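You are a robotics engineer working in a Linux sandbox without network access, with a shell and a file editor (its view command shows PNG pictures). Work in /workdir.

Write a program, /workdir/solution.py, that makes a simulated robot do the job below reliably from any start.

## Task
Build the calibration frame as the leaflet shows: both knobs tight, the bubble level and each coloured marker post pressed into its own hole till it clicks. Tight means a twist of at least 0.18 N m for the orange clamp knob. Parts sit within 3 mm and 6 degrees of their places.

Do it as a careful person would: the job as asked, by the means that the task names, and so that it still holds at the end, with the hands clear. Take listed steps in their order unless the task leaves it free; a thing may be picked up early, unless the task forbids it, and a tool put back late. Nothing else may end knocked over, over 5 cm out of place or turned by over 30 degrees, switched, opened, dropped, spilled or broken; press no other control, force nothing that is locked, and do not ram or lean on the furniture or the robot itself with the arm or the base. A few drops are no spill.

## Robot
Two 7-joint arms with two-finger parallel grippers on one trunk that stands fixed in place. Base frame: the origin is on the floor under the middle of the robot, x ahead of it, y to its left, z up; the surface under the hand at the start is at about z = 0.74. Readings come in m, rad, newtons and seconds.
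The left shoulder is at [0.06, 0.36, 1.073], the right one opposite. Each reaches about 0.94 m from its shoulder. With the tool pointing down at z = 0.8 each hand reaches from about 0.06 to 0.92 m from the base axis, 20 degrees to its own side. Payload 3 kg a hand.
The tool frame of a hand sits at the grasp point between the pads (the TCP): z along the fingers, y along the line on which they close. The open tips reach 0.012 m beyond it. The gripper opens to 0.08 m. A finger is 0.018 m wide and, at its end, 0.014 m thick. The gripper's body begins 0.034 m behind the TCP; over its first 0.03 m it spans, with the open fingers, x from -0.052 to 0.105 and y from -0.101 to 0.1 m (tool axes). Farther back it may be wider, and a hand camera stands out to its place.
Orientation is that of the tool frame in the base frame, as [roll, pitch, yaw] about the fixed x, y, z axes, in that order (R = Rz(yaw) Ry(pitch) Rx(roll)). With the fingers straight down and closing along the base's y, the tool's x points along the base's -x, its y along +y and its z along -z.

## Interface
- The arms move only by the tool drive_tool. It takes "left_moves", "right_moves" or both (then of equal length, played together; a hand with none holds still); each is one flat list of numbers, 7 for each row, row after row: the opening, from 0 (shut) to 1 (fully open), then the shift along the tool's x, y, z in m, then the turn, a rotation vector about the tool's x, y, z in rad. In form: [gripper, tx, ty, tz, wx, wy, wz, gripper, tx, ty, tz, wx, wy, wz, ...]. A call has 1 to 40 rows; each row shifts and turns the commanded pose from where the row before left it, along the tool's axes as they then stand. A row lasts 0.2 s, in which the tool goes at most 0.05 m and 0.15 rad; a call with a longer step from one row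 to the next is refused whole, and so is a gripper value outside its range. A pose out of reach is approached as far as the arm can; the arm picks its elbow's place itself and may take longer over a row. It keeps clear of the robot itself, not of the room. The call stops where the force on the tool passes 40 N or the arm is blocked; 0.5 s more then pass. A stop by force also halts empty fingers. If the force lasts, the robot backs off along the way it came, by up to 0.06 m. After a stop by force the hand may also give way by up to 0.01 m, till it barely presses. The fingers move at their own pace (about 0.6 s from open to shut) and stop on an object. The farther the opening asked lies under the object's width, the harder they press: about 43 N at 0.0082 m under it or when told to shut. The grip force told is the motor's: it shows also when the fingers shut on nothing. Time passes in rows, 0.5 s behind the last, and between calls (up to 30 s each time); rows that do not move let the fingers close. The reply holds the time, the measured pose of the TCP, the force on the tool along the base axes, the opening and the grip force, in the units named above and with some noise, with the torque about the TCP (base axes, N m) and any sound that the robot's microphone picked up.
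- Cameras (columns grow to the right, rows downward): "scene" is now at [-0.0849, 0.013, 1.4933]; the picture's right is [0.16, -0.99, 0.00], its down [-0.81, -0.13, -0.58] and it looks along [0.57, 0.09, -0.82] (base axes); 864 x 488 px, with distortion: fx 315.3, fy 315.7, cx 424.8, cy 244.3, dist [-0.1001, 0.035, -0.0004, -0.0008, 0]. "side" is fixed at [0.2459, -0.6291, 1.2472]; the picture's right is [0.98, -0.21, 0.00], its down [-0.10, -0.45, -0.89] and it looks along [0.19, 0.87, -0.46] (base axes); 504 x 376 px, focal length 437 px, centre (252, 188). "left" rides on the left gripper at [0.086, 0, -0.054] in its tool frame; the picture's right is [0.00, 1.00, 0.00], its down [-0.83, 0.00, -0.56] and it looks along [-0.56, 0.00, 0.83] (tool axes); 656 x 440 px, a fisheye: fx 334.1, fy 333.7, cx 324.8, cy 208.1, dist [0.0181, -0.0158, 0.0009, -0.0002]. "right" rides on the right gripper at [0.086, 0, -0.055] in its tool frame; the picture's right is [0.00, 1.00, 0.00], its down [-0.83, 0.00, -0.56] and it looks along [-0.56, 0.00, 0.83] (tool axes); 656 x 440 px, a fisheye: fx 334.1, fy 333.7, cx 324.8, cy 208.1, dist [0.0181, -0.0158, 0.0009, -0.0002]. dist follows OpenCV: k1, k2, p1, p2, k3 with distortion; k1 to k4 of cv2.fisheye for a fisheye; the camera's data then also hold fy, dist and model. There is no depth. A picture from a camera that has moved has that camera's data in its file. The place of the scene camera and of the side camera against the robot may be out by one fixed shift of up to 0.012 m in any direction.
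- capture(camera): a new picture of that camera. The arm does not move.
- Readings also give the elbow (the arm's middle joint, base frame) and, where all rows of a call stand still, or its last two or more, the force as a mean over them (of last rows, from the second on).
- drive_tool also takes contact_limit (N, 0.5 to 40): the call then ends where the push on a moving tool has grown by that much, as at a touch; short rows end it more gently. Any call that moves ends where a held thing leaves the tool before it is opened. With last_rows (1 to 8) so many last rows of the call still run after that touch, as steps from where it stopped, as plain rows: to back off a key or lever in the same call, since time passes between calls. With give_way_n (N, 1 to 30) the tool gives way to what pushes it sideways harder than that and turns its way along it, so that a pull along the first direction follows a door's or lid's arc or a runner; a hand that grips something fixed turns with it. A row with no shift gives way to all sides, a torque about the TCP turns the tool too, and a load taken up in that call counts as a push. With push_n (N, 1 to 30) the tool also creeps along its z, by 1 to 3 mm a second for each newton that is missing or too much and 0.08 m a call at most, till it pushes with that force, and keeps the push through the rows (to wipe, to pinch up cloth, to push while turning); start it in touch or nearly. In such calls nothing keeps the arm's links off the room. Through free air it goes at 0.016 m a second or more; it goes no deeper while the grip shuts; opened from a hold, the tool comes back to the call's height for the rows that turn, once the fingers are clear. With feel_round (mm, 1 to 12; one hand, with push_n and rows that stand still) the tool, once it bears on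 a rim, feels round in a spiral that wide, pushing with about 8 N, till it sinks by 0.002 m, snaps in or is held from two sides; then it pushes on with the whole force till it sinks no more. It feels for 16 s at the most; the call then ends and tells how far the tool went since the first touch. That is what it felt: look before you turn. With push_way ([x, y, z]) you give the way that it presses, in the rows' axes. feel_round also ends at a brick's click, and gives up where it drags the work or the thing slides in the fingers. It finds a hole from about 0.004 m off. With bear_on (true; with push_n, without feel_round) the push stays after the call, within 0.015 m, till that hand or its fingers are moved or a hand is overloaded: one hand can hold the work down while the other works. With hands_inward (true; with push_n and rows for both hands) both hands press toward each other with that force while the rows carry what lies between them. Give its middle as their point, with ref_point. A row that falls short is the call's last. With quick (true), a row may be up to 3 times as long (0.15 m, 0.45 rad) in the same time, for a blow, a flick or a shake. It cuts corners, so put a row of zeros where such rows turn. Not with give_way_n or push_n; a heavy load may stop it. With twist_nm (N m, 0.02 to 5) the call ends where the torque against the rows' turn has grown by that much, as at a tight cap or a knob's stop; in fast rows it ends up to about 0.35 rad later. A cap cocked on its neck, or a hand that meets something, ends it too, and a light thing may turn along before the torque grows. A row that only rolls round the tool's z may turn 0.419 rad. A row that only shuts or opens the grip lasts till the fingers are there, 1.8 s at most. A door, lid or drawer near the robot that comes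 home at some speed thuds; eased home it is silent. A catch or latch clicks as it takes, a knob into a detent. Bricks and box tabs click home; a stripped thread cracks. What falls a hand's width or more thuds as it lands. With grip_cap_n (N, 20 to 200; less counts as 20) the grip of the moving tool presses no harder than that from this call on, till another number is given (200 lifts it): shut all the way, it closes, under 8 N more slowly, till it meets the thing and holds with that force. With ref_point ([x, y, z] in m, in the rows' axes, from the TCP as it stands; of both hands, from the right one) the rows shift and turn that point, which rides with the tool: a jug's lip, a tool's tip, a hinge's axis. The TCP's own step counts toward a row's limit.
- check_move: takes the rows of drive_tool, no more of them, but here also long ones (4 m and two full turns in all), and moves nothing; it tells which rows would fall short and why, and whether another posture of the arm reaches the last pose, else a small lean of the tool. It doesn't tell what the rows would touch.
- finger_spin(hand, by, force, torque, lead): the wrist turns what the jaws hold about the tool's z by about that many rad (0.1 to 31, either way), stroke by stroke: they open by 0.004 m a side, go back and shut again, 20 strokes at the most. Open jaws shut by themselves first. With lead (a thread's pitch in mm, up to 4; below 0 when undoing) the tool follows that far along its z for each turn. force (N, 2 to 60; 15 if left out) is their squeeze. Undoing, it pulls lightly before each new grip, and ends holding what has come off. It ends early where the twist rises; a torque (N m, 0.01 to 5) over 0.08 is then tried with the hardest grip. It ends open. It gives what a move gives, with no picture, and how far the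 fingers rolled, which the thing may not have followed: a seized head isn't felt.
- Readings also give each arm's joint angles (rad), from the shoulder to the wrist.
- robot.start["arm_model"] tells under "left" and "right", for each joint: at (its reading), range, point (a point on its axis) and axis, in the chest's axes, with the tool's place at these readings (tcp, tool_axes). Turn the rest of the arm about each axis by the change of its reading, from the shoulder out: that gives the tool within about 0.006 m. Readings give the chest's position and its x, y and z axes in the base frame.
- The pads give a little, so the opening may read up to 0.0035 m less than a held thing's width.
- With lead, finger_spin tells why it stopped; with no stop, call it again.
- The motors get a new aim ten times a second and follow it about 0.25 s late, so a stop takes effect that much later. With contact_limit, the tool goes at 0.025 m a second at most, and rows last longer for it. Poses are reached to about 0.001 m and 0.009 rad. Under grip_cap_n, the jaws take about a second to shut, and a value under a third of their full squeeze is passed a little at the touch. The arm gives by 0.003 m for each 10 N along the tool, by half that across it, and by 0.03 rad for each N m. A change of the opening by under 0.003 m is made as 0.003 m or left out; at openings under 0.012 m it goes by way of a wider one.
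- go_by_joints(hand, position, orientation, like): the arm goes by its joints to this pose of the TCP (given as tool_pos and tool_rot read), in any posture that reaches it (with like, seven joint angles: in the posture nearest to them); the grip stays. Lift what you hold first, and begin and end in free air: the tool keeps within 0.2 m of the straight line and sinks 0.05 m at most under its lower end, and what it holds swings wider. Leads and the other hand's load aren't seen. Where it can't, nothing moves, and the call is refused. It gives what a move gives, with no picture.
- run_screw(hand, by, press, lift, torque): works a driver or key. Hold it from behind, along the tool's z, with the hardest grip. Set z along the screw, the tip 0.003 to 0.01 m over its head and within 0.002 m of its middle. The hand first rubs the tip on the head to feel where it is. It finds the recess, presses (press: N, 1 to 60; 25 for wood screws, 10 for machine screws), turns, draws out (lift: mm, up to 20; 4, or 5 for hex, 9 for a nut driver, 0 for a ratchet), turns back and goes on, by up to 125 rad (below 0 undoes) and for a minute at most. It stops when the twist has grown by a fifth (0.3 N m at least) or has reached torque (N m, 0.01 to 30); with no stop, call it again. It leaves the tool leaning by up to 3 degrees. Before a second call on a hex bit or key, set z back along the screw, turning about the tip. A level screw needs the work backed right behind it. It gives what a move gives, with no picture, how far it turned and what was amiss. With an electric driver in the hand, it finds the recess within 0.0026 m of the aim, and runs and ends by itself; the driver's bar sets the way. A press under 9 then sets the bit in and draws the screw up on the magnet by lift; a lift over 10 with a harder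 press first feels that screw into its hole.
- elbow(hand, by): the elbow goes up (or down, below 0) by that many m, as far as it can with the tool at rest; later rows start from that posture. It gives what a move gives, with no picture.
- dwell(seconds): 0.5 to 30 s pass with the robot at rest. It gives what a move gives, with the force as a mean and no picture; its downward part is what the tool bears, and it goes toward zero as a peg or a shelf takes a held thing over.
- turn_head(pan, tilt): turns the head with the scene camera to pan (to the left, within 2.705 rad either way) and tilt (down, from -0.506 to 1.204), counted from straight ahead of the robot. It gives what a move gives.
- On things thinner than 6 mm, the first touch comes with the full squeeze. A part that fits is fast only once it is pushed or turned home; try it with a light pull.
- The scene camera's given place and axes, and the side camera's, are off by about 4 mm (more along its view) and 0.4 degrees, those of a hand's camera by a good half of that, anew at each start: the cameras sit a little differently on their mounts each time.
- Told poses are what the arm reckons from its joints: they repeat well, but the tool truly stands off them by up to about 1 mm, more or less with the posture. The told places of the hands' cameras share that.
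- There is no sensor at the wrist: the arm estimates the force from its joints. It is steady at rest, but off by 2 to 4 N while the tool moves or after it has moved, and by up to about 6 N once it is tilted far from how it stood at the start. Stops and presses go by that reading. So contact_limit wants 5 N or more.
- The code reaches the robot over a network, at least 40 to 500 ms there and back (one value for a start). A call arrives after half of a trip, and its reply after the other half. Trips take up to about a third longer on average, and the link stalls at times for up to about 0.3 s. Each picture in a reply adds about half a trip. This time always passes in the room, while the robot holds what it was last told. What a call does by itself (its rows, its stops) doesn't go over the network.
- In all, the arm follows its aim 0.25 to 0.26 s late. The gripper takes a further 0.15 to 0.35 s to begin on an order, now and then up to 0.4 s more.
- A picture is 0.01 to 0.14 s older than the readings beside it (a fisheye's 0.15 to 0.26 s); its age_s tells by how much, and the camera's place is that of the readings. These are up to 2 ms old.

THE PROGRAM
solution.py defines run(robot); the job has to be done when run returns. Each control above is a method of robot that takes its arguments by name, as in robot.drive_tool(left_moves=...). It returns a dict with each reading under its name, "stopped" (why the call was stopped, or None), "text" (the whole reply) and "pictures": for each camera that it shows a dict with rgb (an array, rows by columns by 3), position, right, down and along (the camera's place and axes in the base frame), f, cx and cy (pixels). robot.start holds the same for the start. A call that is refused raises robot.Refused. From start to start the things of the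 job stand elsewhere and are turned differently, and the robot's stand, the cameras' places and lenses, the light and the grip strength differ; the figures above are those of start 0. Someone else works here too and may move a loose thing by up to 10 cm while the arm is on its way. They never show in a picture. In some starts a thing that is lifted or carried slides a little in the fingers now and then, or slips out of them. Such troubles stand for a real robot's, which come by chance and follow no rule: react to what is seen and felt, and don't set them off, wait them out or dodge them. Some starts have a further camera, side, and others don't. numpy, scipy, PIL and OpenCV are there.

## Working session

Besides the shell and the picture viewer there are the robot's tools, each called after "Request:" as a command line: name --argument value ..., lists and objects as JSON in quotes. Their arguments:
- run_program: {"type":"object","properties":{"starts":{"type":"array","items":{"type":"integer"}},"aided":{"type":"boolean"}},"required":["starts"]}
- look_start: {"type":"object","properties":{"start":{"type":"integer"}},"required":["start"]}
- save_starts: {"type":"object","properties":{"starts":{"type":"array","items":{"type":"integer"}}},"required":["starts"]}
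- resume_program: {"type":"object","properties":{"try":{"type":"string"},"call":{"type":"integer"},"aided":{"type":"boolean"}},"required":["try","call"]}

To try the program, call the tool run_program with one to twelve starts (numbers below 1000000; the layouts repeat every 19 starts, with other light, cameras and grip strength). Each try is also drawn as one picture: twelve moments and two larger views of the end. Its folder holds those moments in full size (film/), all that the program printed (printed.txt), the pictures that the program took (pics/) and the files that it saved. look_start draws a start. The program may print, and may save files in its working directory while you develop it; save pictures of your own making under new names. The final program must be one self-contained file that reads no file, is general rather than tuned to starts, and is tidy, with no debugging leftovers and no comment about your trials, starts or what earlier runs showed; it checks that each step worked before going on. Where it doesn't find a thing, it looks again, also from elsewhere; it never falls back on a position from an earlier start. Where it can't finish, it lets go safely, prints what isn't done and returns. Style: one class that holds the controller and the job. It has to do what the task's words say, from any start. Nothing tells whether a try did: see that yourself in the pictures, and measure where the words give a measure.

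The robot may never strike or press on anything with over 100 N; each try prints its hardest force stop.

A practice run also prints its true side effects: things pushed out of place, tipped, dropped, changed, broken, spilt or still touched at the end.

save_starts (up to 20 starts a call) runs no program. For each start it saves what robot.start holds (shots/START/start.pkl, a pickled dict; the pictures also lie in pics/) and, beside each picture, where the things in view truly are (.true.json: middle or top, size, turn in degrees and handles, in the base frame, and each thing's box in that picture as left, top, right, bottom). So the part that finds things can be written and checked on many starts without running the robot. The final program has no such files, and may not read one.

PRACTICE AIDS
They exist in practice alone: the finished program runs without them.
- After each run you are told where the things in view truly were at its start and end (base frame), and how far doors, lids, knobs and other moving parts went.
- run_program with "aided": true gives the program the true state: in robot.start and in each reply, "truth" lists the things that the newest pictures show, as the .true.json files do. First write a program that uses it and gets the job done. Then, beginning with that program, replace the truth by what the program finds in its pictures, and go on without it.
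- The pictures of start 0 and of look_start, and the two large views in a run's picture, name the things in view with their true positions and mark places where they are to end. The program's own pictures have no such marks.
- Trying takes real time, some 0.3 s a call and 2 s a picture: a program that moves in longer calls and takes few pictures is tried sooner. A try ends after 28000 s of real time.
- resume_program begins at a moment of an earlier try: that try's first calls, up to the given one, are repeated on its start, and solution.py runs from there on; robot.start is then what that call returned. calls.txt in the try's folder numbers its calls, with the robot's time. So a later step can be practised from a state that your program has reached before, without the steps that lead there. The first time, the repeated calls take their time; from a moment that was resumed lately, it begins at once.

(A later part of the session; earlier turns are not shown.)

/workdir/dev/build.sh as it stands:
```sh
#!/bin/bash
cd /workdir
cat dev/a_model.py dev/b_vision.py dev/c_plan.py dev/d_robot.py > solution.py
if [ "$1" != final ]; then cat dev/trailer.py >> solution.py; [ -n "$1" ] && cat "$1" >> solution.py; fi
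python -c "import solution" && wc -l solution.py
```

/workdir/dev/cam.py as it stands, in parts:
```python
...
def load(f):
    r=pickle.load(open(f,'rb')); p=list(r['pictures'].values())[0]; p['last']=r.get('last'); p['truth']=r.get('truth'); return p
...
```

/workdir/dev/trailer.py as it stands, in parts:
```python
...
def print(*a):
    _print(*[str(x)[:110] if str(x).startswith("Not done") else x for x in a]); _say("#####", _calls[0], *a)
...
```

```bash
cd /workdir; sed -n 520,640p dev/d_robot.py; dev/build.sh
```

```text
    def screw_down(self, hand, knob, tool):
        """Runs a knob nearly down, squares its arm, and turns on, leaning on the knob, until it is tight."""
        self.strokes(hand, int(2 * np.pi * THREAD / PITCH / STROKE) - FIRST_STROKES - 3)
        self.square(KNOBS[knob], hand)
        stops = 0
        for _ in range(8):
            self.strokes(hand, 5, 0.0035)
            stops += self.resists(hand, tool)
            if stops == 3:
                return
        raise RuntimeError(f"the {knob} does not get tight")

    def tighten(self):
        """One hand holds the frame by its long arm while the other screws both knobs tight."""
        cost, holder, hold, tools = plan_tightening(self.scene)
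        if np.isinf(cost):
            raise RuntimeError("the hands can't hold the frame and turn the knobs where it stands")
        turner, grip = OTHER[holder], grips_of("first knob")[0]
        self.park(turner)
        self.travel(holder, moved(self.scene.poses["long arm"] @ hold, HOVER * EZ), grip.opening)
        self.track(self.look(holder), self.bases("level"))
        self.close_on(holder, self.scene.poses["long arm"] @ hold, grips_of("long arm")[0])
        for knob in [knob for knob in KNOBS if knob not in self.tight]:
            self.travel(turner, moved(self.seat(knob) @ tools[knob], HOVER * EZ), grip.opening)
            self.track(self.look(turner), self.bases(knob))
            tool = moved(self.seat(knob) @ tools[knob], 0.0015 * EZ)
            self.close_on(turner, tool, grip)
            self.screw_down(turner, knob, tool)
            self.tight.append(knob)
            self.let_go(turner, grip.opening)
            self.confirm(knob, turner)
        self.park(turner)
        self.let_go(holder, grip.opening)

    # ------------------------------------------------------------ the job

    def open_points(self):
        fitted = self.scene.fitted if self.scene else []
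        return ([f"the {name} is not fitted" for name in PARTS if name not in fitted]
                + [f"the {knob} is not tight" for knob in KNOBS if knob not in self.tight])

    def advance(self):
        """Does the next thing that the leaflet's order and the state of the table call for."""
        scene = self.scene
        for name in ("corner", *PARTS):
            if name not in scene.poses:
                raise RuntimeError(f"the {name} is not to be seen")
        corner = scene.poses["corner"]
        if scene.site is None:
            scene.site = corner if scene.fitted else plan_site(scene)[1]
            if scene.site is None:
                raise RuntimeError("there is no room to build the frame")
        if not is_upright(scene.poses["level"]):
            return self.set_aside("level")
        for name in PARTS:
            if name not in scene.fitted and in_the_way(scene, name, scene.site, 0.011):
                return self.set_aside(name)
        if not scene.fitted and (gap_between(corner, scene.site) > ON_SITE or corner[2, 2] < 0.998):
            plan = plan_carry(scene, "corner", picks_of(scene, "corner"), scene.site)
            if np.isinf(plan.cost):
                raise RuntimeError("neither hand can bring the corner piece to its place")
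            return self.take("corner", plan) and self.put_down(scene.site, plan)
        if set(KNOBS) <= set(scene.fitted) and len(self.tight) < len(KNOBS):
            return self.tighten()
        name = next(name for name in PARTS if name not in scene.fitted)
        plan = plan_fit(scene, name)
        if np.isinf(plan.cost):
            return self.set_aside(self.hindrance(name))
        return self.take(name, plan) and self.fit_held(name)

    def free_hands(self):
        """Lets go of the work, lays a held part down and takes both hands up."""
        for hand in HANDS:
            if not (self.load and self.load.hand == hand):
                self.jaws(hand, max(self.openings[hand], min(self.reading[f"{hand}_opening"] + PLAY, WIDEST), 0.033))
            if self.height(hand) < TABLE + 0.12:
                self.nudge(hand, 0.04 * EZ, 0.01)
        if self.load:
            self.park(OTHER[self.load.hand])
            with suppress(RuntimeError):
                self.set_aside(self.load.name)
        if self.load:
            self.lay_anywhere()

    def run(self):
        surveyed, setbacks = False, 0
        for _ in range(120):
            try:
                if not surveyed:
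                    if self.scene:
                        self.free_hands()
                    self.survey()
                    if not self.open_points():
                        return
                    surveyed = True
                self.advance()
                surveyed = bool(self.open_points())
            except (RuntimeError, self.robot.Refused) as setback:
                print(f"Setback: {setback}.")
                surveyed, setbacks = False, setbacks + 1
                if setbacks > SETBACKS:
                    break
        self.give_up()

    def give_up(self):
        """Sets down whatever is still held, clears the hands and says what is left to do."""
        with suppress(RuntimeError, self.robot.Refused):
            self.free_hands()
            for hand in HANDS:
                self.park(hand)
        print("Not done: " + "; ".join(self.open_points() or ["the last check"]) + ".")


def run(robot):
    FrameBuilder(robot).run()
2009 solution.py
```

Request:
run_program --starts '[132,133,134,135,136,137,138,139]'

```text
start 132: the program ran to its end; ended at 1744 s after 809 calls; force stops 1, the hardest at 40 N; side effects: none; picture: runs/049_start132/film.png
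truly, at the start (base frame, m): steel corner piece middle [0.571, 0.084, 0.758], turned 7.0 degrees; long frame arm middle [0.661, 0.411, 0.753], turned -170.0 degrees; short frame arm middle [0.735, 0.221, 0.753], turned -33.0 degrees; orange clamp knob middle [0.465, -0.081, 0.746], turned -126.0 degrees; orange clamp knob middle [0.775, -0.015, 0.746], turned 54.0 degrees; bubble level middle [0.495, -0.269, 0.75], turned -123.0 degrees; yellow marker post middle [0.66, -0.19, 0.748], turned 161.0 degrees; red marker post middle [0.547, -0.23, 0.791], turned 180.0 degrees; green marker post middle [0.67, -0.061, 0.748], turned 55.0 degrees; blue marker post middle [0.643, -0.23, 0.797], turned 180.0 degrees; white marker post middle [0.691, -0.23, 0.785], turned 180.0 degrees
truly, at the end (base frame, m): steel corner piece middle [0.533, 0.06, 0.759], turned 119.0 degrees; long frame arm middle [0.509, 0.165, 0.753], turned 119.0 degrees; short frame arm middle [0.488, -0.001, 0.753], turned -151.0 degrees; orange clamp knob middle [0.515, 0.014, 0.772], turned -137.0 degrees; orange clamp knob middle [0.542, 0.108, 0.772], turned -18.0 degrees; bubble level middle [0.575, 0.048, 0.764], turned -124.0 degrees; yellow marker post middle [0.489, 0.2, 0.791], turned -70.0 degrees; red marker post middle [0.437, -0.029, 0.803], turned -176.0 degrees; green marker post middle [0.472, -0.01, 0.785], turned 7.0 degrees; blue marker post middle [0.463, 0.246, 0.809], turned -121.0 degrees; white marker post middle [0.514, 0.156, 0.797], turned -151.0 degrees; white spacer middle [0.495, -0.525, 0.753], turned -90.0 degrees; white spacer middle [0.495, -0.58, 0.753], turned -90.0 degrees
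calls 809 pics 84 sim 1744 real 2465 cpu 103 asides 4

start 133: the program ran to its end; ended at 1412 s after 795 calls; force stops 0; side effects: none; picture: runs/049_start133/film.png
truly, at the start (base frame, m): steel corner piece middle [0.472, 0.091, 0.758], turned -19.0 degrees; long frame arm middle [0.497, 0.421, 0.753], turned -169.0 degrees; short frame arm middle [0.581, 0.203, 0.753], turned 93.0 degrees; orange clamp knob middle [0.638, -0.062, 0.746], turned -18.0 degrees; orange clamp knob middle [0.433, 0.245, 0.746], turned 123.0 degrees; bubble level middle [0.559, -0.128, 0.75], turned 56.0 degrees; yellow marker post middle [0.47, -0.094, 0.748], turned -140.0 degrees; red marker post middle [0.447, -0.18, 0.791], turned 180.0 degrees; green marker post middle [0.333, -0.087, 0.748], turned 146.0 degrees; blue marker post middle [0.543, -0.18, 0.797], turned 180.0 degrees; white marker post middle [0.591, -0.18, 0.785], turned 180.0 degrees; calibration frame leaflet middle [0.829, 0.103, 0.873], turned -92.0 degrees
truly, at the end (base frame, m): steel corner piece middle [0.424, 0.147, 0.759], turned -92.0 degrees; long frame arm middle [0.39, 0.044, 0.753], turned -92.0 degrees; short frame arm middle [0.493, 0.175, 0.753], turned -2.0 degrees; orange clamp knob middle [0.392, 0.109, 0.772], turned -95.0 degrees; orange clamp knob middle [0.463, 0.176, 0.772], turned 114.0 degrees; bubble level middle [0.394, 0.178, 0.764], turned 69.0 degrees; yellow marker post middle [0.389, 0.003, 0.791], turned -94.0 degrees; red marker post middle [0.552, 0.172, 0.803], turned -107.0 degrees; green marker post middle [0.512, 0.174, 0.785], turned -70.0 degrees; blue marker post middle [0.387, -0.05, 0.809], turned -149.0 degrees; white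 marker post middle [0.39, 0.053, 0.797], turned -122.0 degrees; white spacer middle [0.395, -0.53, 0.753], turned -90.0 degrees; white spacer middle [0.395, -0.475, 0.753], turned -90.0 degrees; battery pack middle [0.485, -0.5, 0.751], turned -90.0 degrees; gear motor middle [0.485, -0.623, 0.752], turned 90.0 degrees; motor board middle [0.575, -0.5, 0.749], turned -90.0 degrees
Setback: the blue post does not show on its seat.
calls 795 pics 92 sim 1412 real 2169 cpu 134 asides 1

start 134: the program ran to its end; ended at 1280 s after 663 calls; force stops 0; side effects: none; picture: runs/049_start134/film.png
truly, at the start (base frame, m): steel corner piece middle [0.536, 0.119, 0.758], turned 18.0 degrees; long frame arm middle [0.544, 0.311, 0.753], turned -160.0 degrees; short frame arm middle [0.723, 0.199, 0.753], turned 72.0 degrees; orange clamp knob middle [0.561, -0.159, 0.746], turned 72.0 degrees; orange clamp knob middle [0.71, -0.141, 0.746], turned 77.0 degrees; bubble level middle [0.729, 0.075, 0.75], turned 179.0 degrees; yellow marker post middle [0.737, 0.007, 0.748], turned 66.0 degrees; red marker post middle [0.547, -0.28, 0.791], turned 180.0 degrees; green marker post middle [0.759, -0.218, 0.748], turned 33.0 degrees; blue marker post middle [0.643, -0.28, 0.797], turned -180.0 degrees; white marker post middle [0.691, -0.28, 0.785], turned -180.0 degrees; white spacer middle [0.495, -0.575, 0.753], turned -90.0 degrees
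truly, at the end (base frame, m): steel corner piece middle [0.487, 0.029, 0.759], turned -91.0 degrees; long frame arm middle [0.455, -0.074, 0.753], turned -91.0 degrees; short frame arm middle [0.557, 0.058, 0.753], turned -1.0 degrees; orange clamp knob middle [0.526, 0.059, 0.772], turned 87.0 degrees; orange clamp knob middle [0.456, -0.009, 0.772], turned 44.0 degrees; bubble level middle [0.457, 0.06, 0.764], turned 179.0 degrees; yellow marker post middle [0.454, -0.115, 0.791], turned 72.0 degrees; red marker post middle [0.615, 0.056, 0.803], turned -92.0 degrees; green marker post middle [0.575, 0.057, 0.785], turned -81.0 degrees; blue marker post middle [0.453, -0.168, 0.809], turned -152.0 degrees; white marker post middle [0.455, -0.065, 0.797], turned -167.0 degrees; white spacer middle [0.495, -0.575, 0.753], turned -90.0 degrees; white spacer middle [0.495, -0.63, 0.753], turned -90.0 degrees
calls 663 pics 72 sim 1280 real 2021 cpu 96 asides 1

start 135: the program ran to its end; ended at 4395 s after 1870 calls; force stops 1, the hardest at 40 N; side effects: none; picture: runs/049_start135/film.png
truly, at the start (base frame, m): steel corner piece middle [0.632, 0.019, 0.758], turned -174.0 degrees; long frame arm middle [0.672, 0.282, 0.753], turned 60.0 degrees; short frame arm middle [0.505, 0.021, 0.753], turned 100.0 degrees; orange clamp knob middle [0.524, 0.234, 0.746], turned 82.0 degrees; orange clamp knob middle [0.786, 0.149, 0.746], turned -162.0 degrees; bubble level middle [0.834, -0.157, 0.75], turned 131.0 degrees; yellow marker post middle [0.583, -0.136, 0.748], turned 20.0 degrees; red marker post middle [0.597, -0.28, 0.791], turned 180.0 degrees; green marker post middle [0.573, -0.38, 0.748], turned -121.0 degrees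; blue marker post middle [0.693, -0.28, 0.797], turned 180.0 degrees; white marker post middle [0.741, -0.28, 0.785], turned 180.0 degrees; white spacer middle [0.545, -0.575, 0.753], turned -90.0 degrees; battery pack middle [0.635, -0.6, 0.751], turned -90.0 degrees; white spacer middle [0.545, -0.63, 0.753], turned -90.0 degrees; motor board middle [0.725, -0.6, 0.749], turned -90.0 degrees; calibration frame leaflet middle [0.942, 0.106, 0.873], turned -89.0 degrees
truly, at the end (base frame, m): steel corner piece middle [0.597, -0.014, 0.759], turned 108.0 degrees; long frame arm middle [0.594, 0.094, 0.753], turned 108.0 degrees; short frame arm middle [0.54, -0.063, 0.753], turned -164.0 degrees; orange clamp knob middle [0.57, -0.055, 0.773], turned 163.0 degrees; orange clamp knob middle [0.614, 0.032, 0.772], turned 88.0 degrees; bubble level middle [0.834, -0.157, 0.75], turned 131.0 degrees; yellow marker post middle [0.608, -0.195, 0.749], turned -58.0 degrees; red marker post middle [0.597, -0.28, 0.791], turned 180.0 degrees; green marker post middle [0.573, -0.38, 0.748], turned -121.0 degrees; blue marker post middle [0.693, -0.28, 0.797], turned 180.0 degrees; white marker post middle [0.741, -0.28, 0.785], turned 180.0 degrees; white spacer middle [0.545, -0.575, 0.753], turned -90.0 degrees; white spacer middle [0.545, -0.63, 0.753], turned -90.0 degrees
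Setback: the jaws lost the knob.
Setback: the second knob does not get tight.
Setback: the second knob does not get tight.
Setback: the second knob does not get tight.
Setback: the second knob does not get tight.
Setback: the second knob does not get tight.
Setback: the second knob does not get tight.
Setback: the second knob does not get tight.
Setback: the second knob does not show on its seat.
Setback: the second knob does not show on its seat.
Setback: the second knob does not show on its seat.
Not done: the level is not fitted; the green post is not fitted; the red post is not fitted; the yellow post i
calls 1870 pics 182 sim 4395 real 9448 cpu 306 asides 7

start 136: the program ran to its end; ended at 1388 s after 839 calls; force stops 1, the hardest at 40 N; side effects: none; picture: runs/049_start136/film.png
truly, at the start (base frame, m): steel corner piece middle [0.752, 0.173, 0.758], turned -118.0 degrees; long frame arm middle [0.769, 0.538, 0.753], turned 156.0 degrees; short frame arm middle [0.71, 0.359, 0.753], turned -53.0 degrees; orange clamp knob middle [0.619, 0.198, 0.746], turned 14.0 degrees; orange clamp knob middle [0.659, 0.04, 0.746], turned -3.0 degrees; bubble level middle [0.788, 0.053, 0.75], turned -86.0 degrees; yellow marker post middle [0.753, -0.093, 0.748], turned 166.0 degrees; red marker post middle [0.647, -0.13, 0.791], turned 180.0 degrees; green marker post middle [0.546, 0.237, 0.748], turned 132.0 degrees; blue marker post middle [0.743, -0.13, 0.797], turned 180.0 degrees; white marker post middle [0.791, -0.13, 0.785], turned 180.0 degrees; white spacer middle [0.595, -0.425, 0.753], turned -90.0 degrees; battery pack middle [0.685, -0.45, 0.751], turned -90.0 degrees; white spacer middle [0.595, -0.48, 0.753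], turned -90.0 degrees; motor board middle [0.775, -0.45, 0.749], turned -90.0 degrees
truly, at the end (base frame, m): steel corner piece middle [0.689, 0.135, 0.759], turned -121.0 degrees; long frame arm middle [0.609, 0.062, 0.753], turned -121.0 degrees; short frame arm middle [0.764, 0.127, 0.753], turned -31.0 degrees; orange clamp knob middle [0.738, 0.142, 0.772], turned -8.0 degrees; orange clamp knob middle [0.643, 0.118, 0.772], turned -81.0 degrees; bubble level middle [0.678, 0.177, 0.764], turned -118.0 degrees; yellow marker post middle [0.588, 0.027, 0.791], turned 122.0 degrees; red marker post middle [0.814, 0.097, 0.803], turned 165.0 degrees; green marker post middle [0.78, 0.117, 0.785], turned -53.0 degrees; blue marker post middle [0.561, -0.018, 0.809], turned -157.0 degrees; white marker post middle [0.614, 0.07, 0.797], turned -151.0 degrees
Setback: the right jaws did not shut on the part as planned.
calls 839 pics 93 sim 1388 real 2166 cpu 136 asides 3

start 137: the program ran to its end; ended at 1119 s after 651 calls; force stops 0; side effects: none; picture: runs/049_start137/film.png
truly, at the start (base frame, m): steel corner piece middle [0.598, 0.088, 0.758], turned -95.0 degrees; long frame arm middle [0.708, 0.277, 0.753], turned -176.0 degrees; short frame arm middle [0.638, 0.387, 0.753], turned -149.0 degrees; orange clamp knob middle [0.548, -0.211, 0.746], turned 94.0 degrees; orange clamp knob middle [0.606, -0.097, 0.746], turned -93.0 degrees; bubble level middle [0.757, 0.018, 0.75], turned -179.0 degrees; yellow marker post middle [0.694, -0.099, 0.748], turned -33.0 degrees; red marker post middle [0.597, -0.28, 0.791], turned 180.0 degrees; green marker post middle [0.829, -0.323, 0.748], turned -69.0 degrees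; blue marker post middle [0.693, -0.28, 0.797], turned 180.0 degrees; white marker post middle [0.741, -0.28, 0.785], turned 180.0 degrees; white spacer middle [0.545, -0.575, 0.753], turned -90.0 degrees; battery pack middle [0.635, -0.6, 0.751], turned -90.0 degrees; white spacer middle [0.545, -0.63, 0.753], turned -90.0 degrees
truly, at the end (base frame, m): steel corner piece middle [0.545, 0.047, 0.759], turned -90.0 degrees; long frame arm middle [0.514, -0.057, 0.753], turned -90.0 degrees; short frame arm middle [0.613, 0.077, 0.753], turned 0.0 degrees; orange clamp knob middle [0.583, 0.077, 0.772], turned 90.0 degrees; orange clamp knob middle [0.514, 0.008, 0.772], turned -116.0 degrees; bubble level middle [0.514, 0.077, 0.764], turned -179.0 degrees; yellow marker post middle [0.513, -0.097, 0.791], turned -89.0 degrees; red marker post middle [0.672, 0.077, 0.803], turned -75.0 degrees; green marker post middle [0.632, 0.077, 0.785], turned 102.0 degrees; blue marker post middle [0.513, -0.15, 0.809], turned -151.0 degrees; white marker post middle [0.514, -0.047, 0.797], turned -166.0 degrees; white spacer middle [0.545, -0.575, 0.753], turned -90.0 degrees; white spacer middle [0.545, -0.63, 0.753], turned -90.0 degrees
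calls 651 pics 70 sim 1119 real 1832 cpu 97 asides 1

start 138: the program ran to its end; ended at 1245 s after 751 calls; force stops 0; side effects: none; picture: runs/049_start138/film.png
truly, at the start (base frame, m): steel corner piece middle [0.657, 0.186, 0.758], turned -172.0 degrees; long frame arm middle [0.505, 0.391, 0.753], turned 174.0 degrees; short frame arm middle [0.615, 0.306, 0.753], turned 163.0 degrees; orange clamp knob middle [0.573, -0.12, 0.746], turned -9.0 degrees; orange clamp knob middle [0.463, 0.039, 0.746], turned -74.0 degrees; bubble level middle [0.394, 0.069, 0.75], turned 7.0 degrees; yellow marker post middle [0.45, -0.055, 0.748], turned 42.0 degrees; red marker post middle [0.497, -0.18, 0.791], turned 180.0 degrees; green marker post middle [0.54, 0.063, 0.748], turned -31.0 degrees; blue marker post middle [0.593, -0.18, 0.797], turned -180.0 degrees; white marker post middle [0.641, -0.18, 0.785], turned -180.0 degrees; calibration frame leaflet middle [0.855, 0.116, 0.873], turned -96.0 degrees; motor board middle [0.625, -0.5, 0.749], turned -90.0 degrees; battery pack middle [0.535, -0.5, 0.751], turned -90.0 degrees; white spacer middle [0.445, -0.475, 0.753], turned -90.0 degrees
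truly, at the end (base frame, m): steel corner piece middle [0.573, 0.185, 0.759], turned -61.0 degrees; long frame arm middle [0.596, 0.078, 0.753], turned -61.0 degrees; short frame arm middle [0.619, 0.244, 0.753], turned 28.0 degrees; orange clamp knob middle [0.592, 0.23, 0.772], turned -59.0 degrees; orange clamp knob middle [0.565, 0.136, 0.772], turned -133.0 degrees; bubble level middle [0.532, 0.197, 0.764], turned 36.0 degrees; yellow marker post middle [0.615, 0.043, 0.791], turned 91.0 degrees; red marker post middle [0.67, 0.272, 0.803], turned 175.0 degrees; green marker post middle [0.635, 0.253, 0.785], turned -66.0 degrees; blue marker post middle [0.641, -0.004, 0.809], turned -152.0 degrees; white marker post middle [0.591, 0.087, 0.797], turned -152.0 degrees; white spacer middle [0.445, -0.53, 0.753], turned -90.0 degrees; white spacer middle [0.445, -0.475, 0.753], turned -90.0 degrees; battery pack middle [0.535, -0.5, 0.751], turned -90.0 degrees; gear motor middle [0.535, -0.623, 0.752], turned 90.0 degrees
calls 751 pics 79 sim 1245 real 1964 cpu 105 asides 2

start 139: the program ran to its end; ended at 1278 s after 759 calls; force stops 0; side effects: none; picture: runs/049_start139/film.png
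truly, at the start (base frame, m): steel corner piece middle [0.639, 0.14, 0.758], turned -51.0 degrees; long frame arm middle [0.776, 0.39, 0.753], turned 52.0 degrees; short frame arm middle [0.804, 0.184, 0.753], turned 123.0 degrees; orange clamp knob middle [0.699, -0.051, 0.746], turned -180.0 degrees; orange clamp knob middle [0.815, -0.099, 0.746], turned 84.0 degrees; bubble level middle [0.678, 0.014, 0.75], turned 127.0 degrees; yellow marker post middle [0.71, -0.171, 0.748], turned 155.0 degrees; red marker post middle [0.647, -0.23, 0.791], turned 180.0 degrees; green marker post middle [0.838, 0.053, 0.748], turned 93.0 degrees; blue marker post middle [0.743, -0.23, 0.797], turned 180.0 degrees; white marker post middle [0.791, -0.23, 0.785], turned 180.0 degrees; white spacer middle [0.595, -0.525, 0.753], turned -90.0 degrees; battery pack middle [0.685, -0.55, 0.751], turned -90.0 degrees; white spacer middle [0.595, -0.58, 0.753], turned -90.0 degrees; motor board middle [0.775, -0.55, 0.749], turned -90.0 degrees
truly, at the end (base frame, m): steel corner piece middle [0.585, 0.159, 0.759], turned -76.0 degrees; long frame arm middle [0.581, 0.05, 0.753], turned -76.0 degrees; short frame arm middle [0.644, 0.206, 0.753], turned 14.0 degrees; orange clamp knob middle [0.565, 0.114, 0.772], turned 132.0 degrees; orange clamp knob middle [0.615, 0.198, 0.772], turned 94.0 degrees; bubble level middle [0.548, 0.181, 0.764], turned 141.0 degrees; yellow marker post middle [0.591, 0.011, 0.791], turned -76.0 degrees; red marker post middle [0.701, 0.221, 0.803], turned 89.0 degrees; green marker post middle [0.662, 0.211, 0.785], turned -73.0 degrees; blue marker post middle [0.604, -0.04, 0.809], turned -152.0 degrees; white marker post middle [0.579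, 0.059, 0.797], turned -166.0 degrees
calls 759 pics 81 sim 1278 real 2005 cpu 100 asides 3
```

```bash
cd /workdir; grep -n "tighten\|square\|#####\|  tw\|   !" runs/049_start135/log.txt | cut -c1-220 | head -70
```

```text
36:   ! 108 ['the left tool went since the first touch: [-0.0122, 0.0, -0.0005]']
50:   ! 136 ['the left tool went since the first touch: [-0.0031, 0.0004, -0.005]', 'stopped in row 10 (left hand): it sank and bears again, or is held from two sides']
64:   ! 170 ['the left tool went since the first touch: [0.0094, 0.0047, -0.0022]', 'stopped in row 10 (left hand): the force on the tool passed its limit at 40 N (the readings are from after the stop)']
66:   ! 172 ['the left tool went since the first touch: [-0.0088, -0.0082, -0.0036]']
68:##### 176 Setback: the jaws lost the knob.
91:268 528s tighten()
98:299 645s  square(long arm,right)
101:  tw 1 1 1
108:361 825s  square(short arm,right)
111:  tw 0 0 0 0 0 0 0 0
112:##### 454 Setback: the second knob does not get tight.
132:   ! 539 ['the right tool went since the first touch: [-0.0009, -0.0004, -0.0102]', 'stopped in row 10 (right hand): it sank and bears again, or is held from two sides']
137:548 1223s tighten()
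144:580 1337s  square(short arm,right)
147:  tw 0 0 0 1 0 0 0 1
148:##### 672 Setback: the second knob does not get tight.
171:765 1736s tighten()
178:798 1850s  square(short arm,right)
181:  tw 0 0 0 1 0 0 0 0
182:##### 884 Setback: the second knob does not get tight.
202:   ! 972 ['the right tool went since the first touch: [-0.0027, -0.0007, -0.0109]', 'stopped in row 10 (right hand): it sank and bears again, or is held from two sides']
207:981 2253s tighten()
214:1013 2372s  square(short arm,right)
217:  tw 0 1 0 0 0 0 0 1
218:##### 1104 Setback: the second knob does not get tight.
221:1146 2662s tighten()
228:1175 2790s  square(short arm,right)
231:  tw 0 0 0 0 0 0 0 0
232:##### 1262 Setback: the second knob does not get tight.
235:1304 3074s tighten()
242:1334 3206s  square(short arm,right)
245:  tw 0 1 0 0 0 0 0 0
246:##### 1424 Setback: the second knob does not get tight.
249:1466 3502s tighten()
256:1493 3632s  square(short arm,right)
259:  tw 0 0 0 0 0 0 0 0
260:##### 1584 Setback: the second knob does not get tight.
280:   ! 1670 ['the right tool went since the first touch: [-0.0007, -0.0031, -0.0108]', 'stopped in row 10 (right hand): it sank and bears again, or is held from two sides']
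285:##### 1679 Setback: the second knob does not show on its seat.
308:   ! 1759 ['the right tool went since the first touch: [-0.0005, -0.0038, -0.0109]', 'stopped in row 10 (right hand): it sank and bears again, or is held from two sides']
313:##### 1768 Setback: the second knob does not show on its seat.
333:   ! 1855 ['the right tool went since the first touch: [-0.0009, -0.0034, -0.011]', 'stopped in row 10 (right hand): it sank and bears again, or is held from two sides']
338:##### 1864 Setback: the second knob does not show on its seat.
341:##### 1870 Not done: the level is not fitted; the green post is not fitted; the red post is not fitted; the yellow post is not fitted; the blue post is not fitted; the white post is not fitted; the second knob is not
```

View /workdir/runs/049_start135/film.png

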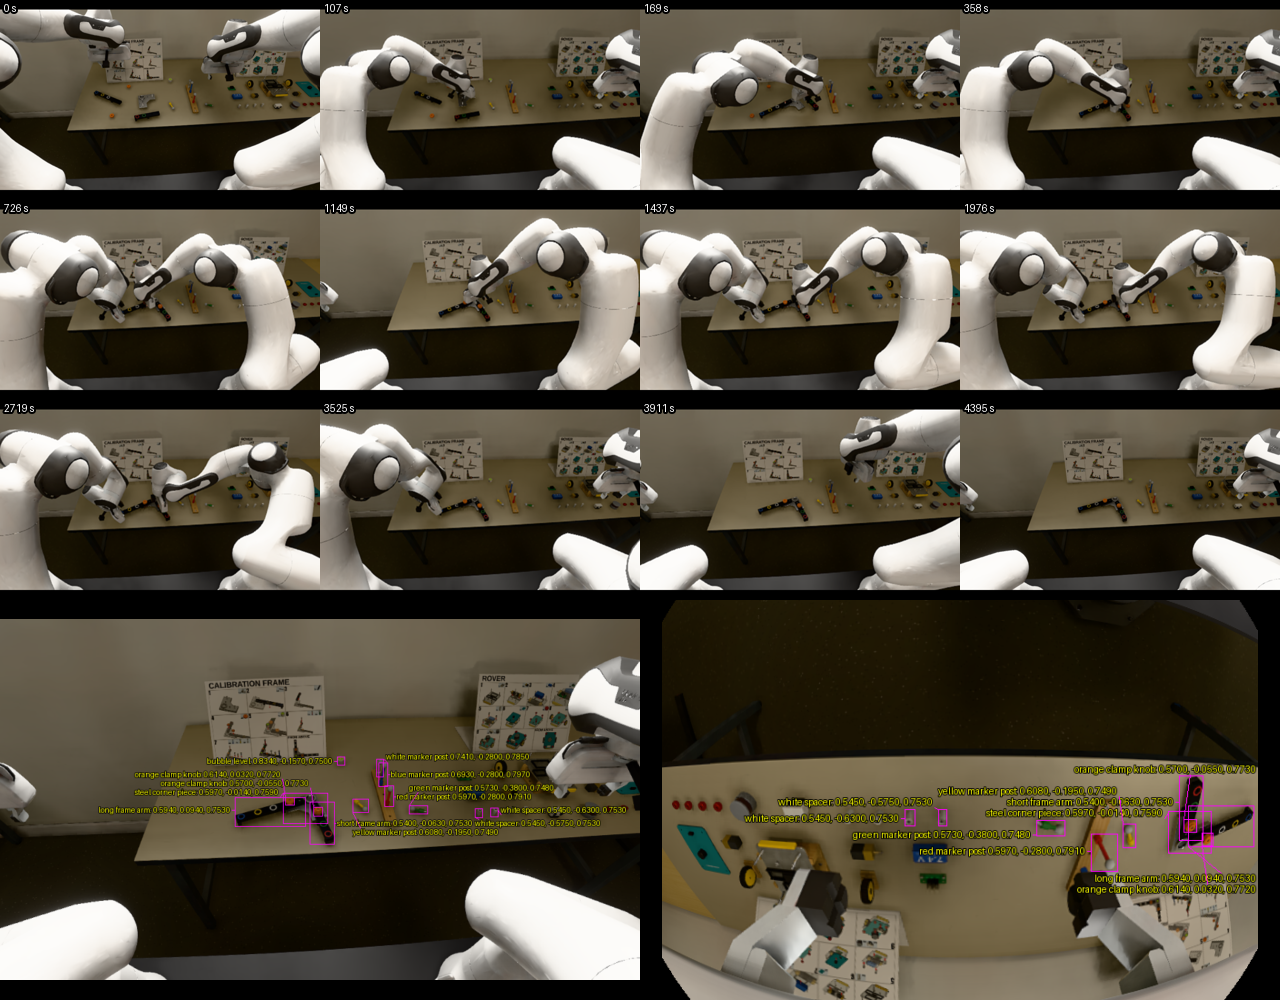

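```bash
cd /workdir; sed -n 52,150p runs/049_start135/log.txt | cut -c1-200; ls runs/049_start135; tail -5 runs/049_start135/printed.txt
```

```text
144 266s  confirm(first knob,left)
      fit p20 corner+long a+short  0.83 [-0.4, 1.3, -0.1] [0.1, -0.1, 0.2]
      fit p20 first  0.87 [-2.0, -0.9, 1.0] [-0.0, -0.0, -0.0]
146 267s take(second knob,plan(0.2 left left w0.0274))
      fit p21 second 0.87 [-0.3, 0.2, 0.0] [0.0, 0.0, 0.0]
154   lower(left,0.7544,0.0050,[0.0001, 0.0, 1.0]) -> 0.0001  z=14.5 F=[0.2, -0.3, 0.3] o=41.3 g=0.1
156  close_on(left,<[524.6, 234.7, 754.4] y120 t0>,.) -> None  z=14.9 F=[0.7, -0.9, 0.6] o=26.7 g=37.9
157 279s fit_held(second knob)
      held p22 second knob 0.90 [-0.6, 0.4, 0.7] [-0.0, 1.3, 0.0]
163  measure_load(.) -> 0.0018 
      fit p22 corner+long a+short  0.82 [0.2, -0.1, 0.1] [-0.1, 0.1, -0.4]
169  lower(left,0.7835) -> 0.0081  z=51.6 F=[1.4, -0.5, -0.9] o=26.7 g=37.9
   ! 170 ['the left tool went since the first touch: [0.0094, 0.0047, -0.0022]', 'stopped in row 10 (left hand): the force on the tool passed its limit at 40 N (the readings are from after the stop)']
171  lower(left,0.7835) -> 0.0058  z=49.3 F=[0.7, 0.6, 1.9] o=26.4 g=37.7
   ! 172 ['the left tool went since the first touch: [-0.0088, -0.0082, -0.0036]']
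173  lower(left,0.7835) -> 0.0020  z=45.5 F=[7.9, -2.4, 10.6] o=26.4 g=38.3
##### 176 Setback: the jaws lost the knob.
176 358s free_hands()
179 362s survey()
216 424s set_aside(second knob)
216 424s  take(second knob,plan(1.0 right right w0.0274))
      fit p33 second 0.70 [1.1, -1.5, -0.1] [-0.0, -0.0, -0.0]
224    lower(right,0.7539,0.0050,[0.0001, 0.0, 1.0]) -> 0.0005  z=14.4 F=[-0.5, -0.8, 2.0] o=40.9 g=0.1
226   close_on(right,<[586.8, -114.5, 753.9] y-75 t0>,.) -> None  z=14.4 F=[-0.7, -0.6, 2.2] o=26.1 g=37.8
227 462s  put_down(<[700.0, -120.0, 740.0] y0 t0>,plan(1.0 right right w0.0274))
234   lower(right,0.7542) -> 0.0002  z=14.4 F=[-0.9, 0.3, 4.9] o=26.1 g=38.1
      fit p34 second 0.59 [0.5, 1.0, -0.1] [-0.0, 0.0, 0.0]
238 475s take(second knob,plan(0.0 right right w0.0274))
      fit p35 second 0.66 [-0.0, -0.2, -0.1] [-0.0, 0.0, 0.0]
246   lower(right,0.7544,0.0050,[0.0, -0.0, 1.0]) -> -0.0005  z=13.9 F=[-0.4, 0.6, 1.2] o=41.3 g=0.1
247  close_on(right,<[700.5, -119.2, 754.4] y-120 t0>,.) -> None  z=14.3 F=[-0.5, -0.1, 1.1] o=26.4 g=37.9
248 485s fit_held(second knob)
      held p36 second knob 0.29 [0.1, -0.5, 2.2] [-0.0, 1.2, 0.0]
253  measure_load(.) -> 0.0031 
      fit p36 corner+long a+short  0.71 [-0.8, 1.1, -0.2] [0.1, 0.1, 0.1]
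259  lower(right,0.7850) -> 0.0002  z=45.2 F=[-1.5, -1.8, 1.7] o=26.4 g=37.9
266 527s  confirm(second knob,right)
      fit p37 corner+long a+short  0.79 [0.1, 0.1, 0.0] [0.1, 0.1, -0.1]
      fit p37 second 0.76 [1.2, -0.2, -6.8] [-0.0, 0.0, 0.0]
268 528s tighten()
      fit p38 corner+long a+short  0.77 [0.5, -1.1, 0.1] [-0.0, -0.0, -0.0]
278   lower(left,0.7704,0.0050,[0.0009, 0.0005, 1.0]) -> -0.0001  z=30.3 F=[1.3, 0.0, 1.6] o=41.3 g=0.0
279  close_on(left,<[525.7, 174.6, 770.4] y116 t25>,.) -> None  z=30.5 F=[1.4, 0.2, 1.4] o=25.7 g=31.6
      fit p39 corner+long a+short  0.78 [-0.4, 1.5, 0.1] [-0.1, -0.1, 0.0]
288   lower(right,0.7816,0.0050,[0.0005, 0.0002, 1.0]) -> -0.0005  z=41.1 F=[-0.5, 0.3, 0.6] o=40.9 g=0.0
290  close_on(right,<[597.3, 30.9, 781.6] y-64 t0>,.) -> None  z=41.1 F=[-1.9, -0.6, 0.7] o=27.1 g=37.7
299 645s  square(long arm,right)
      fit p40 corner+long a+short  0.78 [0.3, 0.6, 0.1] [-0.2, 0.0, 0.0]
304   lower(right,0.7816,0.0050) -> -0.0008  z=40.8 F=[-1.0, 1.3, 0.5] o=36.0 g=0.0
  tw 1 1 1
339 730s  confirm(first knob,right)
      fit p41 corner+long a+short  0.77 [-1.1, 0.1, 0.2] [0.1, -0.0, -0.2]
      fit p41 first  0.83 [0.3, -0.7, -2.8] [0.0, 0.0, -0.0]
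      fit p42 corner+long a+short  0.81 [0.1, -0.4, -0.2] [0.2, 0.0, -0.0]
350   lower(right,0.7817,0.0050,[0.0014, 0.0002, 1.0]) -> -0.0003  z=41.4 F=[-1.4, 0.4, 0.4] o=41.3 g=0.1
352  close_on(right,<[564.3, -59.8, 781.7] y-80 t0>,.) -> None  z=41.3 F=[-3.0, 0.0, 0.8] o=26.1 g=38.5
361 825s  square(short arm,right)
      fit p43 corner+long a+short  0.79 [-0.3, 0.8, -0.3] [0.0, 0.1, -0.2]
366   lower(right,0.7814,0.0050) -> 0.0002  z=41.6 F=[0.3, 1.4, -0.2] o=35.3 g=0.0
  tw 0 0 0 0 0 0 0 0
##### 454 Setback: the second knob does not get tight.
454 1050s free_hands()
458 1055s survey()
496 1116s set_aside(second knob)
496 1116s  take(second knob,plan(2.6 right right w0.0274))
      fit p54 second 0.77 [-0.7, 0.5, -0.0] [0.0, 0.0, -0.1]
504    lower(right,0.7758,0.0050,[-0.0024, 0.0041, 1.0]) -> 0.0001  z=35.9 F=[0.4, 0.9, 0.5] o=41.3 g=0.0
505   close_on(right,<[565.6, -58.9, 775.8] y-150 t3>,.) -> None  z=35.7 F=[1.9, -0.3, 0.6] o=27.1 g=38.2
506 1155s  put_down(<[700.0, -120.0, 740.0] y0 t0>,plan(2.6 right right w0.0274))
513   lower(right,0.7542) -> 0.0000  z=14.2 F=[0.3, 1.6, -0.1] o=27.1 g=38.0
      fit p55 second 0.61 [-2.8, -2.1, -0.1] [-0.0, 0.0, 0.0]
517 1167s take(second knob,plan(0.0 right right w0.0274))
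      fit p56 second 0.62 [-0.2, -0.3, -0.1] [-0.0, 0.0, 0.0]
524   lower(right,0.7544,0.0050,[0.0, -0.0, 1.0]) -> -0.0003  z=14.1 F=[0.7, 1.5, 0.5] o=40.9 g=0.0
526  close_on(right,<[697.0, -122.4, 754.4] y-120 t0>,.) -> None  z=14.5 F=[0.5, 1.7, 0.7] o=26.7 g=37.9
527 1178s fit_held(second knob)
      held p57 second knob 0.21 [-0.0, -0.3, 1.8] [-0.0, 1.1, 0.0]
532  measure_load(.) -> 0.0026 
      fit p57 corner+long a+short  0.81 [0.4, 0.2, 0.1] [0.1, -0.2, 0.6]
538  lower(right,0.7848) -> 0.0060  z=50.8 F=[-0.8, 0.4, 0.5] o=26.7 g=38.2
   ! 539 ['the right tool went since the first touch: [-0.0009, -0.0004, -0.0102]', 'stopped in row 10 (right hand): it sank and bears again, or is held from two sides']
539  lower(right,0.7848) -> -0.0043  z=40.5 F=[-0.1, -0.7, 1.1] o=26.7 g=37.8
546 1222s  confirm(second knob,right)
      fit p58 corner+long a+short  0.80 [-0.0, -0.3, 0.2] [0.1, -0.1, -0.2]
      fit p58 second 0.77 [0.8, -0.4, -5.6] [-0.0, 0.0, -0.0]
548 1223s tighten()
      fit p59 corner+long a+short  0.77 [0.4, -0.4, -0.0] [-0.2, 0.1, -0.3]
559   lower(left,0.7702,0.0050,[-0.0029, -0.0014, 1.0]) -> 0.0004  z=30.6 F=[-0.1, 0.1, 1.4] o=39.6 g=0.0
561  close_on(left,<[529.3, 177.0, 770.2] y115 t25>,.) -> None  z=30.6 F=[-0.5, -0.2, 1.2] o=25.7 g=34.0
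      fit p60 corner+long a+short  0.82 [-0.2, 0.2, 0.2] [0.2, -0.1, 0.3]
569   lower(right,0.7818,0.0050,[-0.0066, -0.0012, 1.0]) -> 0.0004  z=42.2 F=[0.0, 0.3, 1.0] o=41.6 g=0.1
571  close_on(right,<[565.1, -61.6, 781.8] y-79 t0>,.) -> None  z=42.2 F=[-3.2, 1.1, 0.5] o=26.1 g=38.5
580 1337s  square(short arm,right)
      fit p61 corner+long a+short  0.82 [0.3, 0.4, 0.1] [-0.0, -0.1, -0.1]
584   lower(right,0.7817,0.0050) -> -0.0006  z=41.1 F=[0.6, -0.1, 0.6] o=35.3 g=0.1
  tw 0 0 0 1 0 0 0 1
##### 672 Setback: the second knob does not get tight.
672 1559s free_hands()
676 1564s survey()
calls.txt
data.pkl
film
film.png
log.txt
pics
printed.txt
solution.py
states.pkl
Setback: the second knob does not show on its seat.
Setback: the second knob does not show on its seat.
Setback: the second knob does not show on its seat.
Not done: the level is not fitted; the green post is not fitted; the red post is not fitted; the yellow post i
calls 1870 pics 182 sim 4395 real 9448 cpu 306 asides 7
```

```bash
cd /workdir; cat > dev/t46.py <<'E'
import pickle,sys,numpy as np
S=pickle.load(open(sys.argv[1]+'/states.pkl','rb'))
a,b=int(sys.argv[2]),int(sys.argv[3]); h=sys.argv[4]
for n,name,k,r in S:
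    if r.get('heard'): print('HEARD',n,r['heard'])
for n,name,k,r in S:
    if a<=n<=b:
        m=k.get(h+'_moves'); 
        print(n,name,{x:(np.round(y,2).tolist() if x=='push_way' else y) for x,y in k.items() if 'moves' not in x},len(m)//7 if m else '', np.round(np.array(r[h+'_tool_pos'])*1000,1).tolist(), np.round(np.degrees(r[h+'_tool_rot']),1).tolist(), r[h+'_ft_force'], r[h+'_opening'], str(r['stopped'])[:90])
E
python dev/t46.py runs/049_start135 156 177 left; echo; python dev/t46.py runs/049_start135 252 266 right | grep -v HEARD; sed -n 38,52p runs/049_start135/log.txt | cut -c1-200; ls runs/049_start135/pics | sed -n 20,40p
```

```text
156 drive_tool {} 1 [524.2, 235.1, 754.9] [179.9, -0.2, 120.2] [0.7, -0.9, 0.6] 0.0267 None
157 drive_tool {} 4 [523.9, 235.4, 769.2] [179.9, -0.2, 120.2] [1.6, 0.4, -1.9] 0.0267 None
158 drive_tool {} 2 [524.1, 235.2, 796.4] [-180.0, -0.3, 120.2] [1.0, 0.1, -0.4] 0.0267 None
159 drive_tool {} 16 [569.0, -63.5, 807.9] [179.7, -0.2, 118.4] [-0.2, -0.3, -1.1] 0.0267 None
160 drive_tool {} 1 [568.6, -63.1, 808.5] [179.7, -0.2, 118.4] [-0.4, -0.5, -1.8] 0.0267 None
161 drive_tool {'contact_limit': 12} 1 [569.3, -62.7, 809.4] [-180.0, 0.3, 118.9] [0.6, -0.7, -0.8] 0.0267 None
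162 dwell {'seconds': 0.5}  [569.3, -62.7, 809.3] [-180.0, 0.3, 118.9] [0.6, -0.7, -0.7] 0.0267 None
164 drive_tool {'contact_limit': 12} 1 [568.9, -61.9, 809.3] [179.8, 1.0, 118.4] [2.2, 0.8, -0.7] 0.0267 None
165 drive_tool {'contact_limit': 12} 1 [568.5, -62.1, 795.0] [179.7, 1.6, 118.4] [-0.7, -0.3, 0.7] 0.0267 None
166 drive_tool {'contact_limit': 12} 1 [568.1, -62.3, 795.6] [179.9, 0.9, 117.9] [0.5, 0.2, -0.1] 0.0267 None
167 drive_tool {'contact_limit': 12} 1 [568.3, -62.4, 795.8] [-179.9, 1.4, 118.4] [0.2, -0.1, 0.0] 0.0267 None
168 drive_tool {'contact_limit': 6} 7 [568.0, -62.1, 791.7] [-179.9, 1.3, 118.4] [0.1, -0.9, 0.7] 0.0267 stopped in row 4 (left hand): the force on the tool changed by as much as was asked; the c
169 drive_tool {'contact_limit': 6} 5 [568.2, -62.3, 791.6] [-179.9, 1.3, 118.4] [1.4, -0.5, -0.9] 0.0267 stopped in row 4 (left hand): the force on the tool changed by as much as was asked; the c
170 drive_tool {'push_n': 8, 'feel_round': 4, 'push_way': [0.02, 0.0, 1.0]} 10 [578.2, -57.8, 789.3] [-179.7, 1.2, 119.1] [-0.3, 0.9, 2.3] 0.0267 stopped in row 10 (left hand): the force on the tool passed its limit at 40 N (the reading
171 drive_tool {'contact_limit': 6} 3 [578.5, -57.7, 789.3] [-179.8, 1.3, 119.1] [0.7, 0.6, 1.9] 0.0264 stopped in row 3 (left hand): the force on the tool changed by as much as was asked; the c
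172 drive_tool {'push_n': 8, 'feel_round': 4, 'push_way': [0.02, 0.0, 1.0]} 10 [570.0, -66.7, 785.7] [-179.4, 1.6, 119.0] [9.6, -4.9, 5.8] 0.0264 None
173 drive_tool {'contact_limit': 6} 2 [569.9, -66.9, 785.5] [-179.4, 1.5, 119.0] [7.9, -2.4, 10.6] 0.0264 None
174 drive_tool {} 1 [569.8, -67.1, 785.5] [-179.4, 1.5, 118.9] [7.6, -2.7, 10.7] 0.0264 None
175 drive_tool {'grip_cap_n': 34} 40 [566.4, -65.9, 779.9] [-179.5, 1.0, 119.2] [0.7, 0.5, -0.7] 0.0353 None
176 drive_tool {'grip_cap_n': 34} 36 [564.5, -65.8, 780.3] [179.5, 1.0, 58.3] [-5.9, 0.3, 3.5] 0.0053 None
177 drive_tool {} 1 [564.5, -65.7, 780.4] [179.6, 1.0, 58.1] [0.4, -0.7, 0.4] 0.0333 None

252 dwell {'seconds': 0.5}  [565.8, -63.3, 809.0] [-179.7, -0.1, -78.7] [-0.2, 1.0, 0.3] 0.0264 None
254 drive_tool {'contact_limit': 12} 1 [566.1, -61.9, 808.6] [179.8, 1.4, -78.6] [-0.7, 1.6, 0.3] 0.0264 None
255 drive_tool {'contact_limit': 12} 1 [564.6, -62.0, 797.1] [179.8, 1.4, -78.6] [-0.5, 1.8, 0.0] 0.0264 None
256 drive_tool {'contact_limit': 12} 1 [564.6, -61.9, 797.1] [179.8, 1.4, -79.1] [-0.4, 2.2, -0.2] 0.0264 None
257 drive_tool {'contact_limit': 12} 1 [565.5, -62.8, 797.4] [-179.6, 1.2, -78.6] [-0.9, 2.4, -0.2] 0.0264 None
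258 drive_tool {'contact_limit': 6} 7 [565.6, -63.3, 789.9] [-179.7, 1.2, -78.6] [-0.7, 0.7, 0.3] 0.0264 stopped in row 6 (right hand): the force on the tool changed by as much as was asked; the 
259 drive_tool {'contact_limit': 6} 3 [565.5, -63.3, 785.2] [-179.7, 1.2, -78.7] [-1.5, -1.8, 1.7] 0.0264 None
260 drive_tool {} 1 [565.5, -63.3, 785.1] [-179.7, 1.2, -78.7] [-1.4, -1.8, 1.4] 0.0264 None
261 drive_tool {'grip_cap_n': 34} 40 [565.8, -62.0, 784.5] [-179.7, 1.5, -78.4] [-0.1, 0.3, -0.8] 0.035 None
262 drive_tool {'grip_cap_n': 34} 36 [565.7, -62.8, 785.0] [179.0, 1.0, -138.8] [-2.0, 1.6, 1.6] 0.0261 None
263 drive_tool {'grip_cap_n': 200} 1 [565.7, -62.9, 784.9] [179.0, 1.0, -138.8] [-1.6, 2.5, -0.4] 0.035 None
264 drive_tool {} 3 [565.6, -63.1, 785.0] [-179.9, 1.2, -78.2] [-1.2, 0.9, -0.4] 0.035 None
265 drive_tool {} 1 [565.5, -62.8, 785.0] [-179.9, 1.2, -78.9] [-1.4, 0.7, -0.1] 0.0413 None
266 drive_tool {} 4 [565.3, -62.6, 834.8] [180.0, 1.2, -78.9] [-1.2, 2.5, 0.1] 0.0413 None
110 202s  confirm(short arm,left)
      fit p17 corner+long a+short  0.61 [-4.0, 0.1, -0.2] [-0.0, 0.0, -1.1]
      fit p17 short  0.46 [-6.2, -0.5, -0.0] [0.0, -0.0, 0.2]
112 203s take(first knob,plan(0.7 left left w0.0274))
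      fit p18 first  0.87 [-0.2, 0.1, 0.0] [0.0, 0.0, 0.0]
121   lower(left,0.7546,0.0050,[-0.0, -0.0001, 1.0]) -> -0.0001  z=14.5 F=[0.8, -0.2, -0.7] o=39.6 g=0.1
123  close_on(left,<[786.0, 149.2, 754.6] y150 t0>,.) -> None  z=14.5 F=[1.3, 0.2, -0.3] o=26.4 g=38.5
124 217s fit_held(first knob)
      held p19 first knob 0.91 [-0.4, 0.1, 0.3] [-0.0, 0.6, 0.0]
129  measure_load(.) -> 0.0008 
      fit p19 corner+long a+short  0.86 [-1.4, -0.8, -0.1] [0.1, -0.1, 0.1]
135  lower(left,0.7835) -> 0.0081  z=51.6 F=[1.7, -1.7, 0.1] o=26.4 g=37.6
   ! 136 ['the left tool went since the first touch: [-0.0031, 0.0004, -0.005]', 'stopped in row 10 (left hand): it sank and bears again, or is held from two sides']
137  lower(left,0.7835) -> 0.0028  z=46.3 F=[0.2, -1.8, -1.9] o=26.4 g=37.7
144 266s  confirm(first knob,left)
030_right.png
033_right.json
033_right.png
037_right.json
037_right.png
041_right.json
041_right.png
045_right.json
045_right.png
052_left.json
052_left.png
073_left.json
073_left.png
077_left.json
077_left.png
090_left.json
090_left.png
1013_right.json
1013_right.png
1017_right.json
1017_right.png
```

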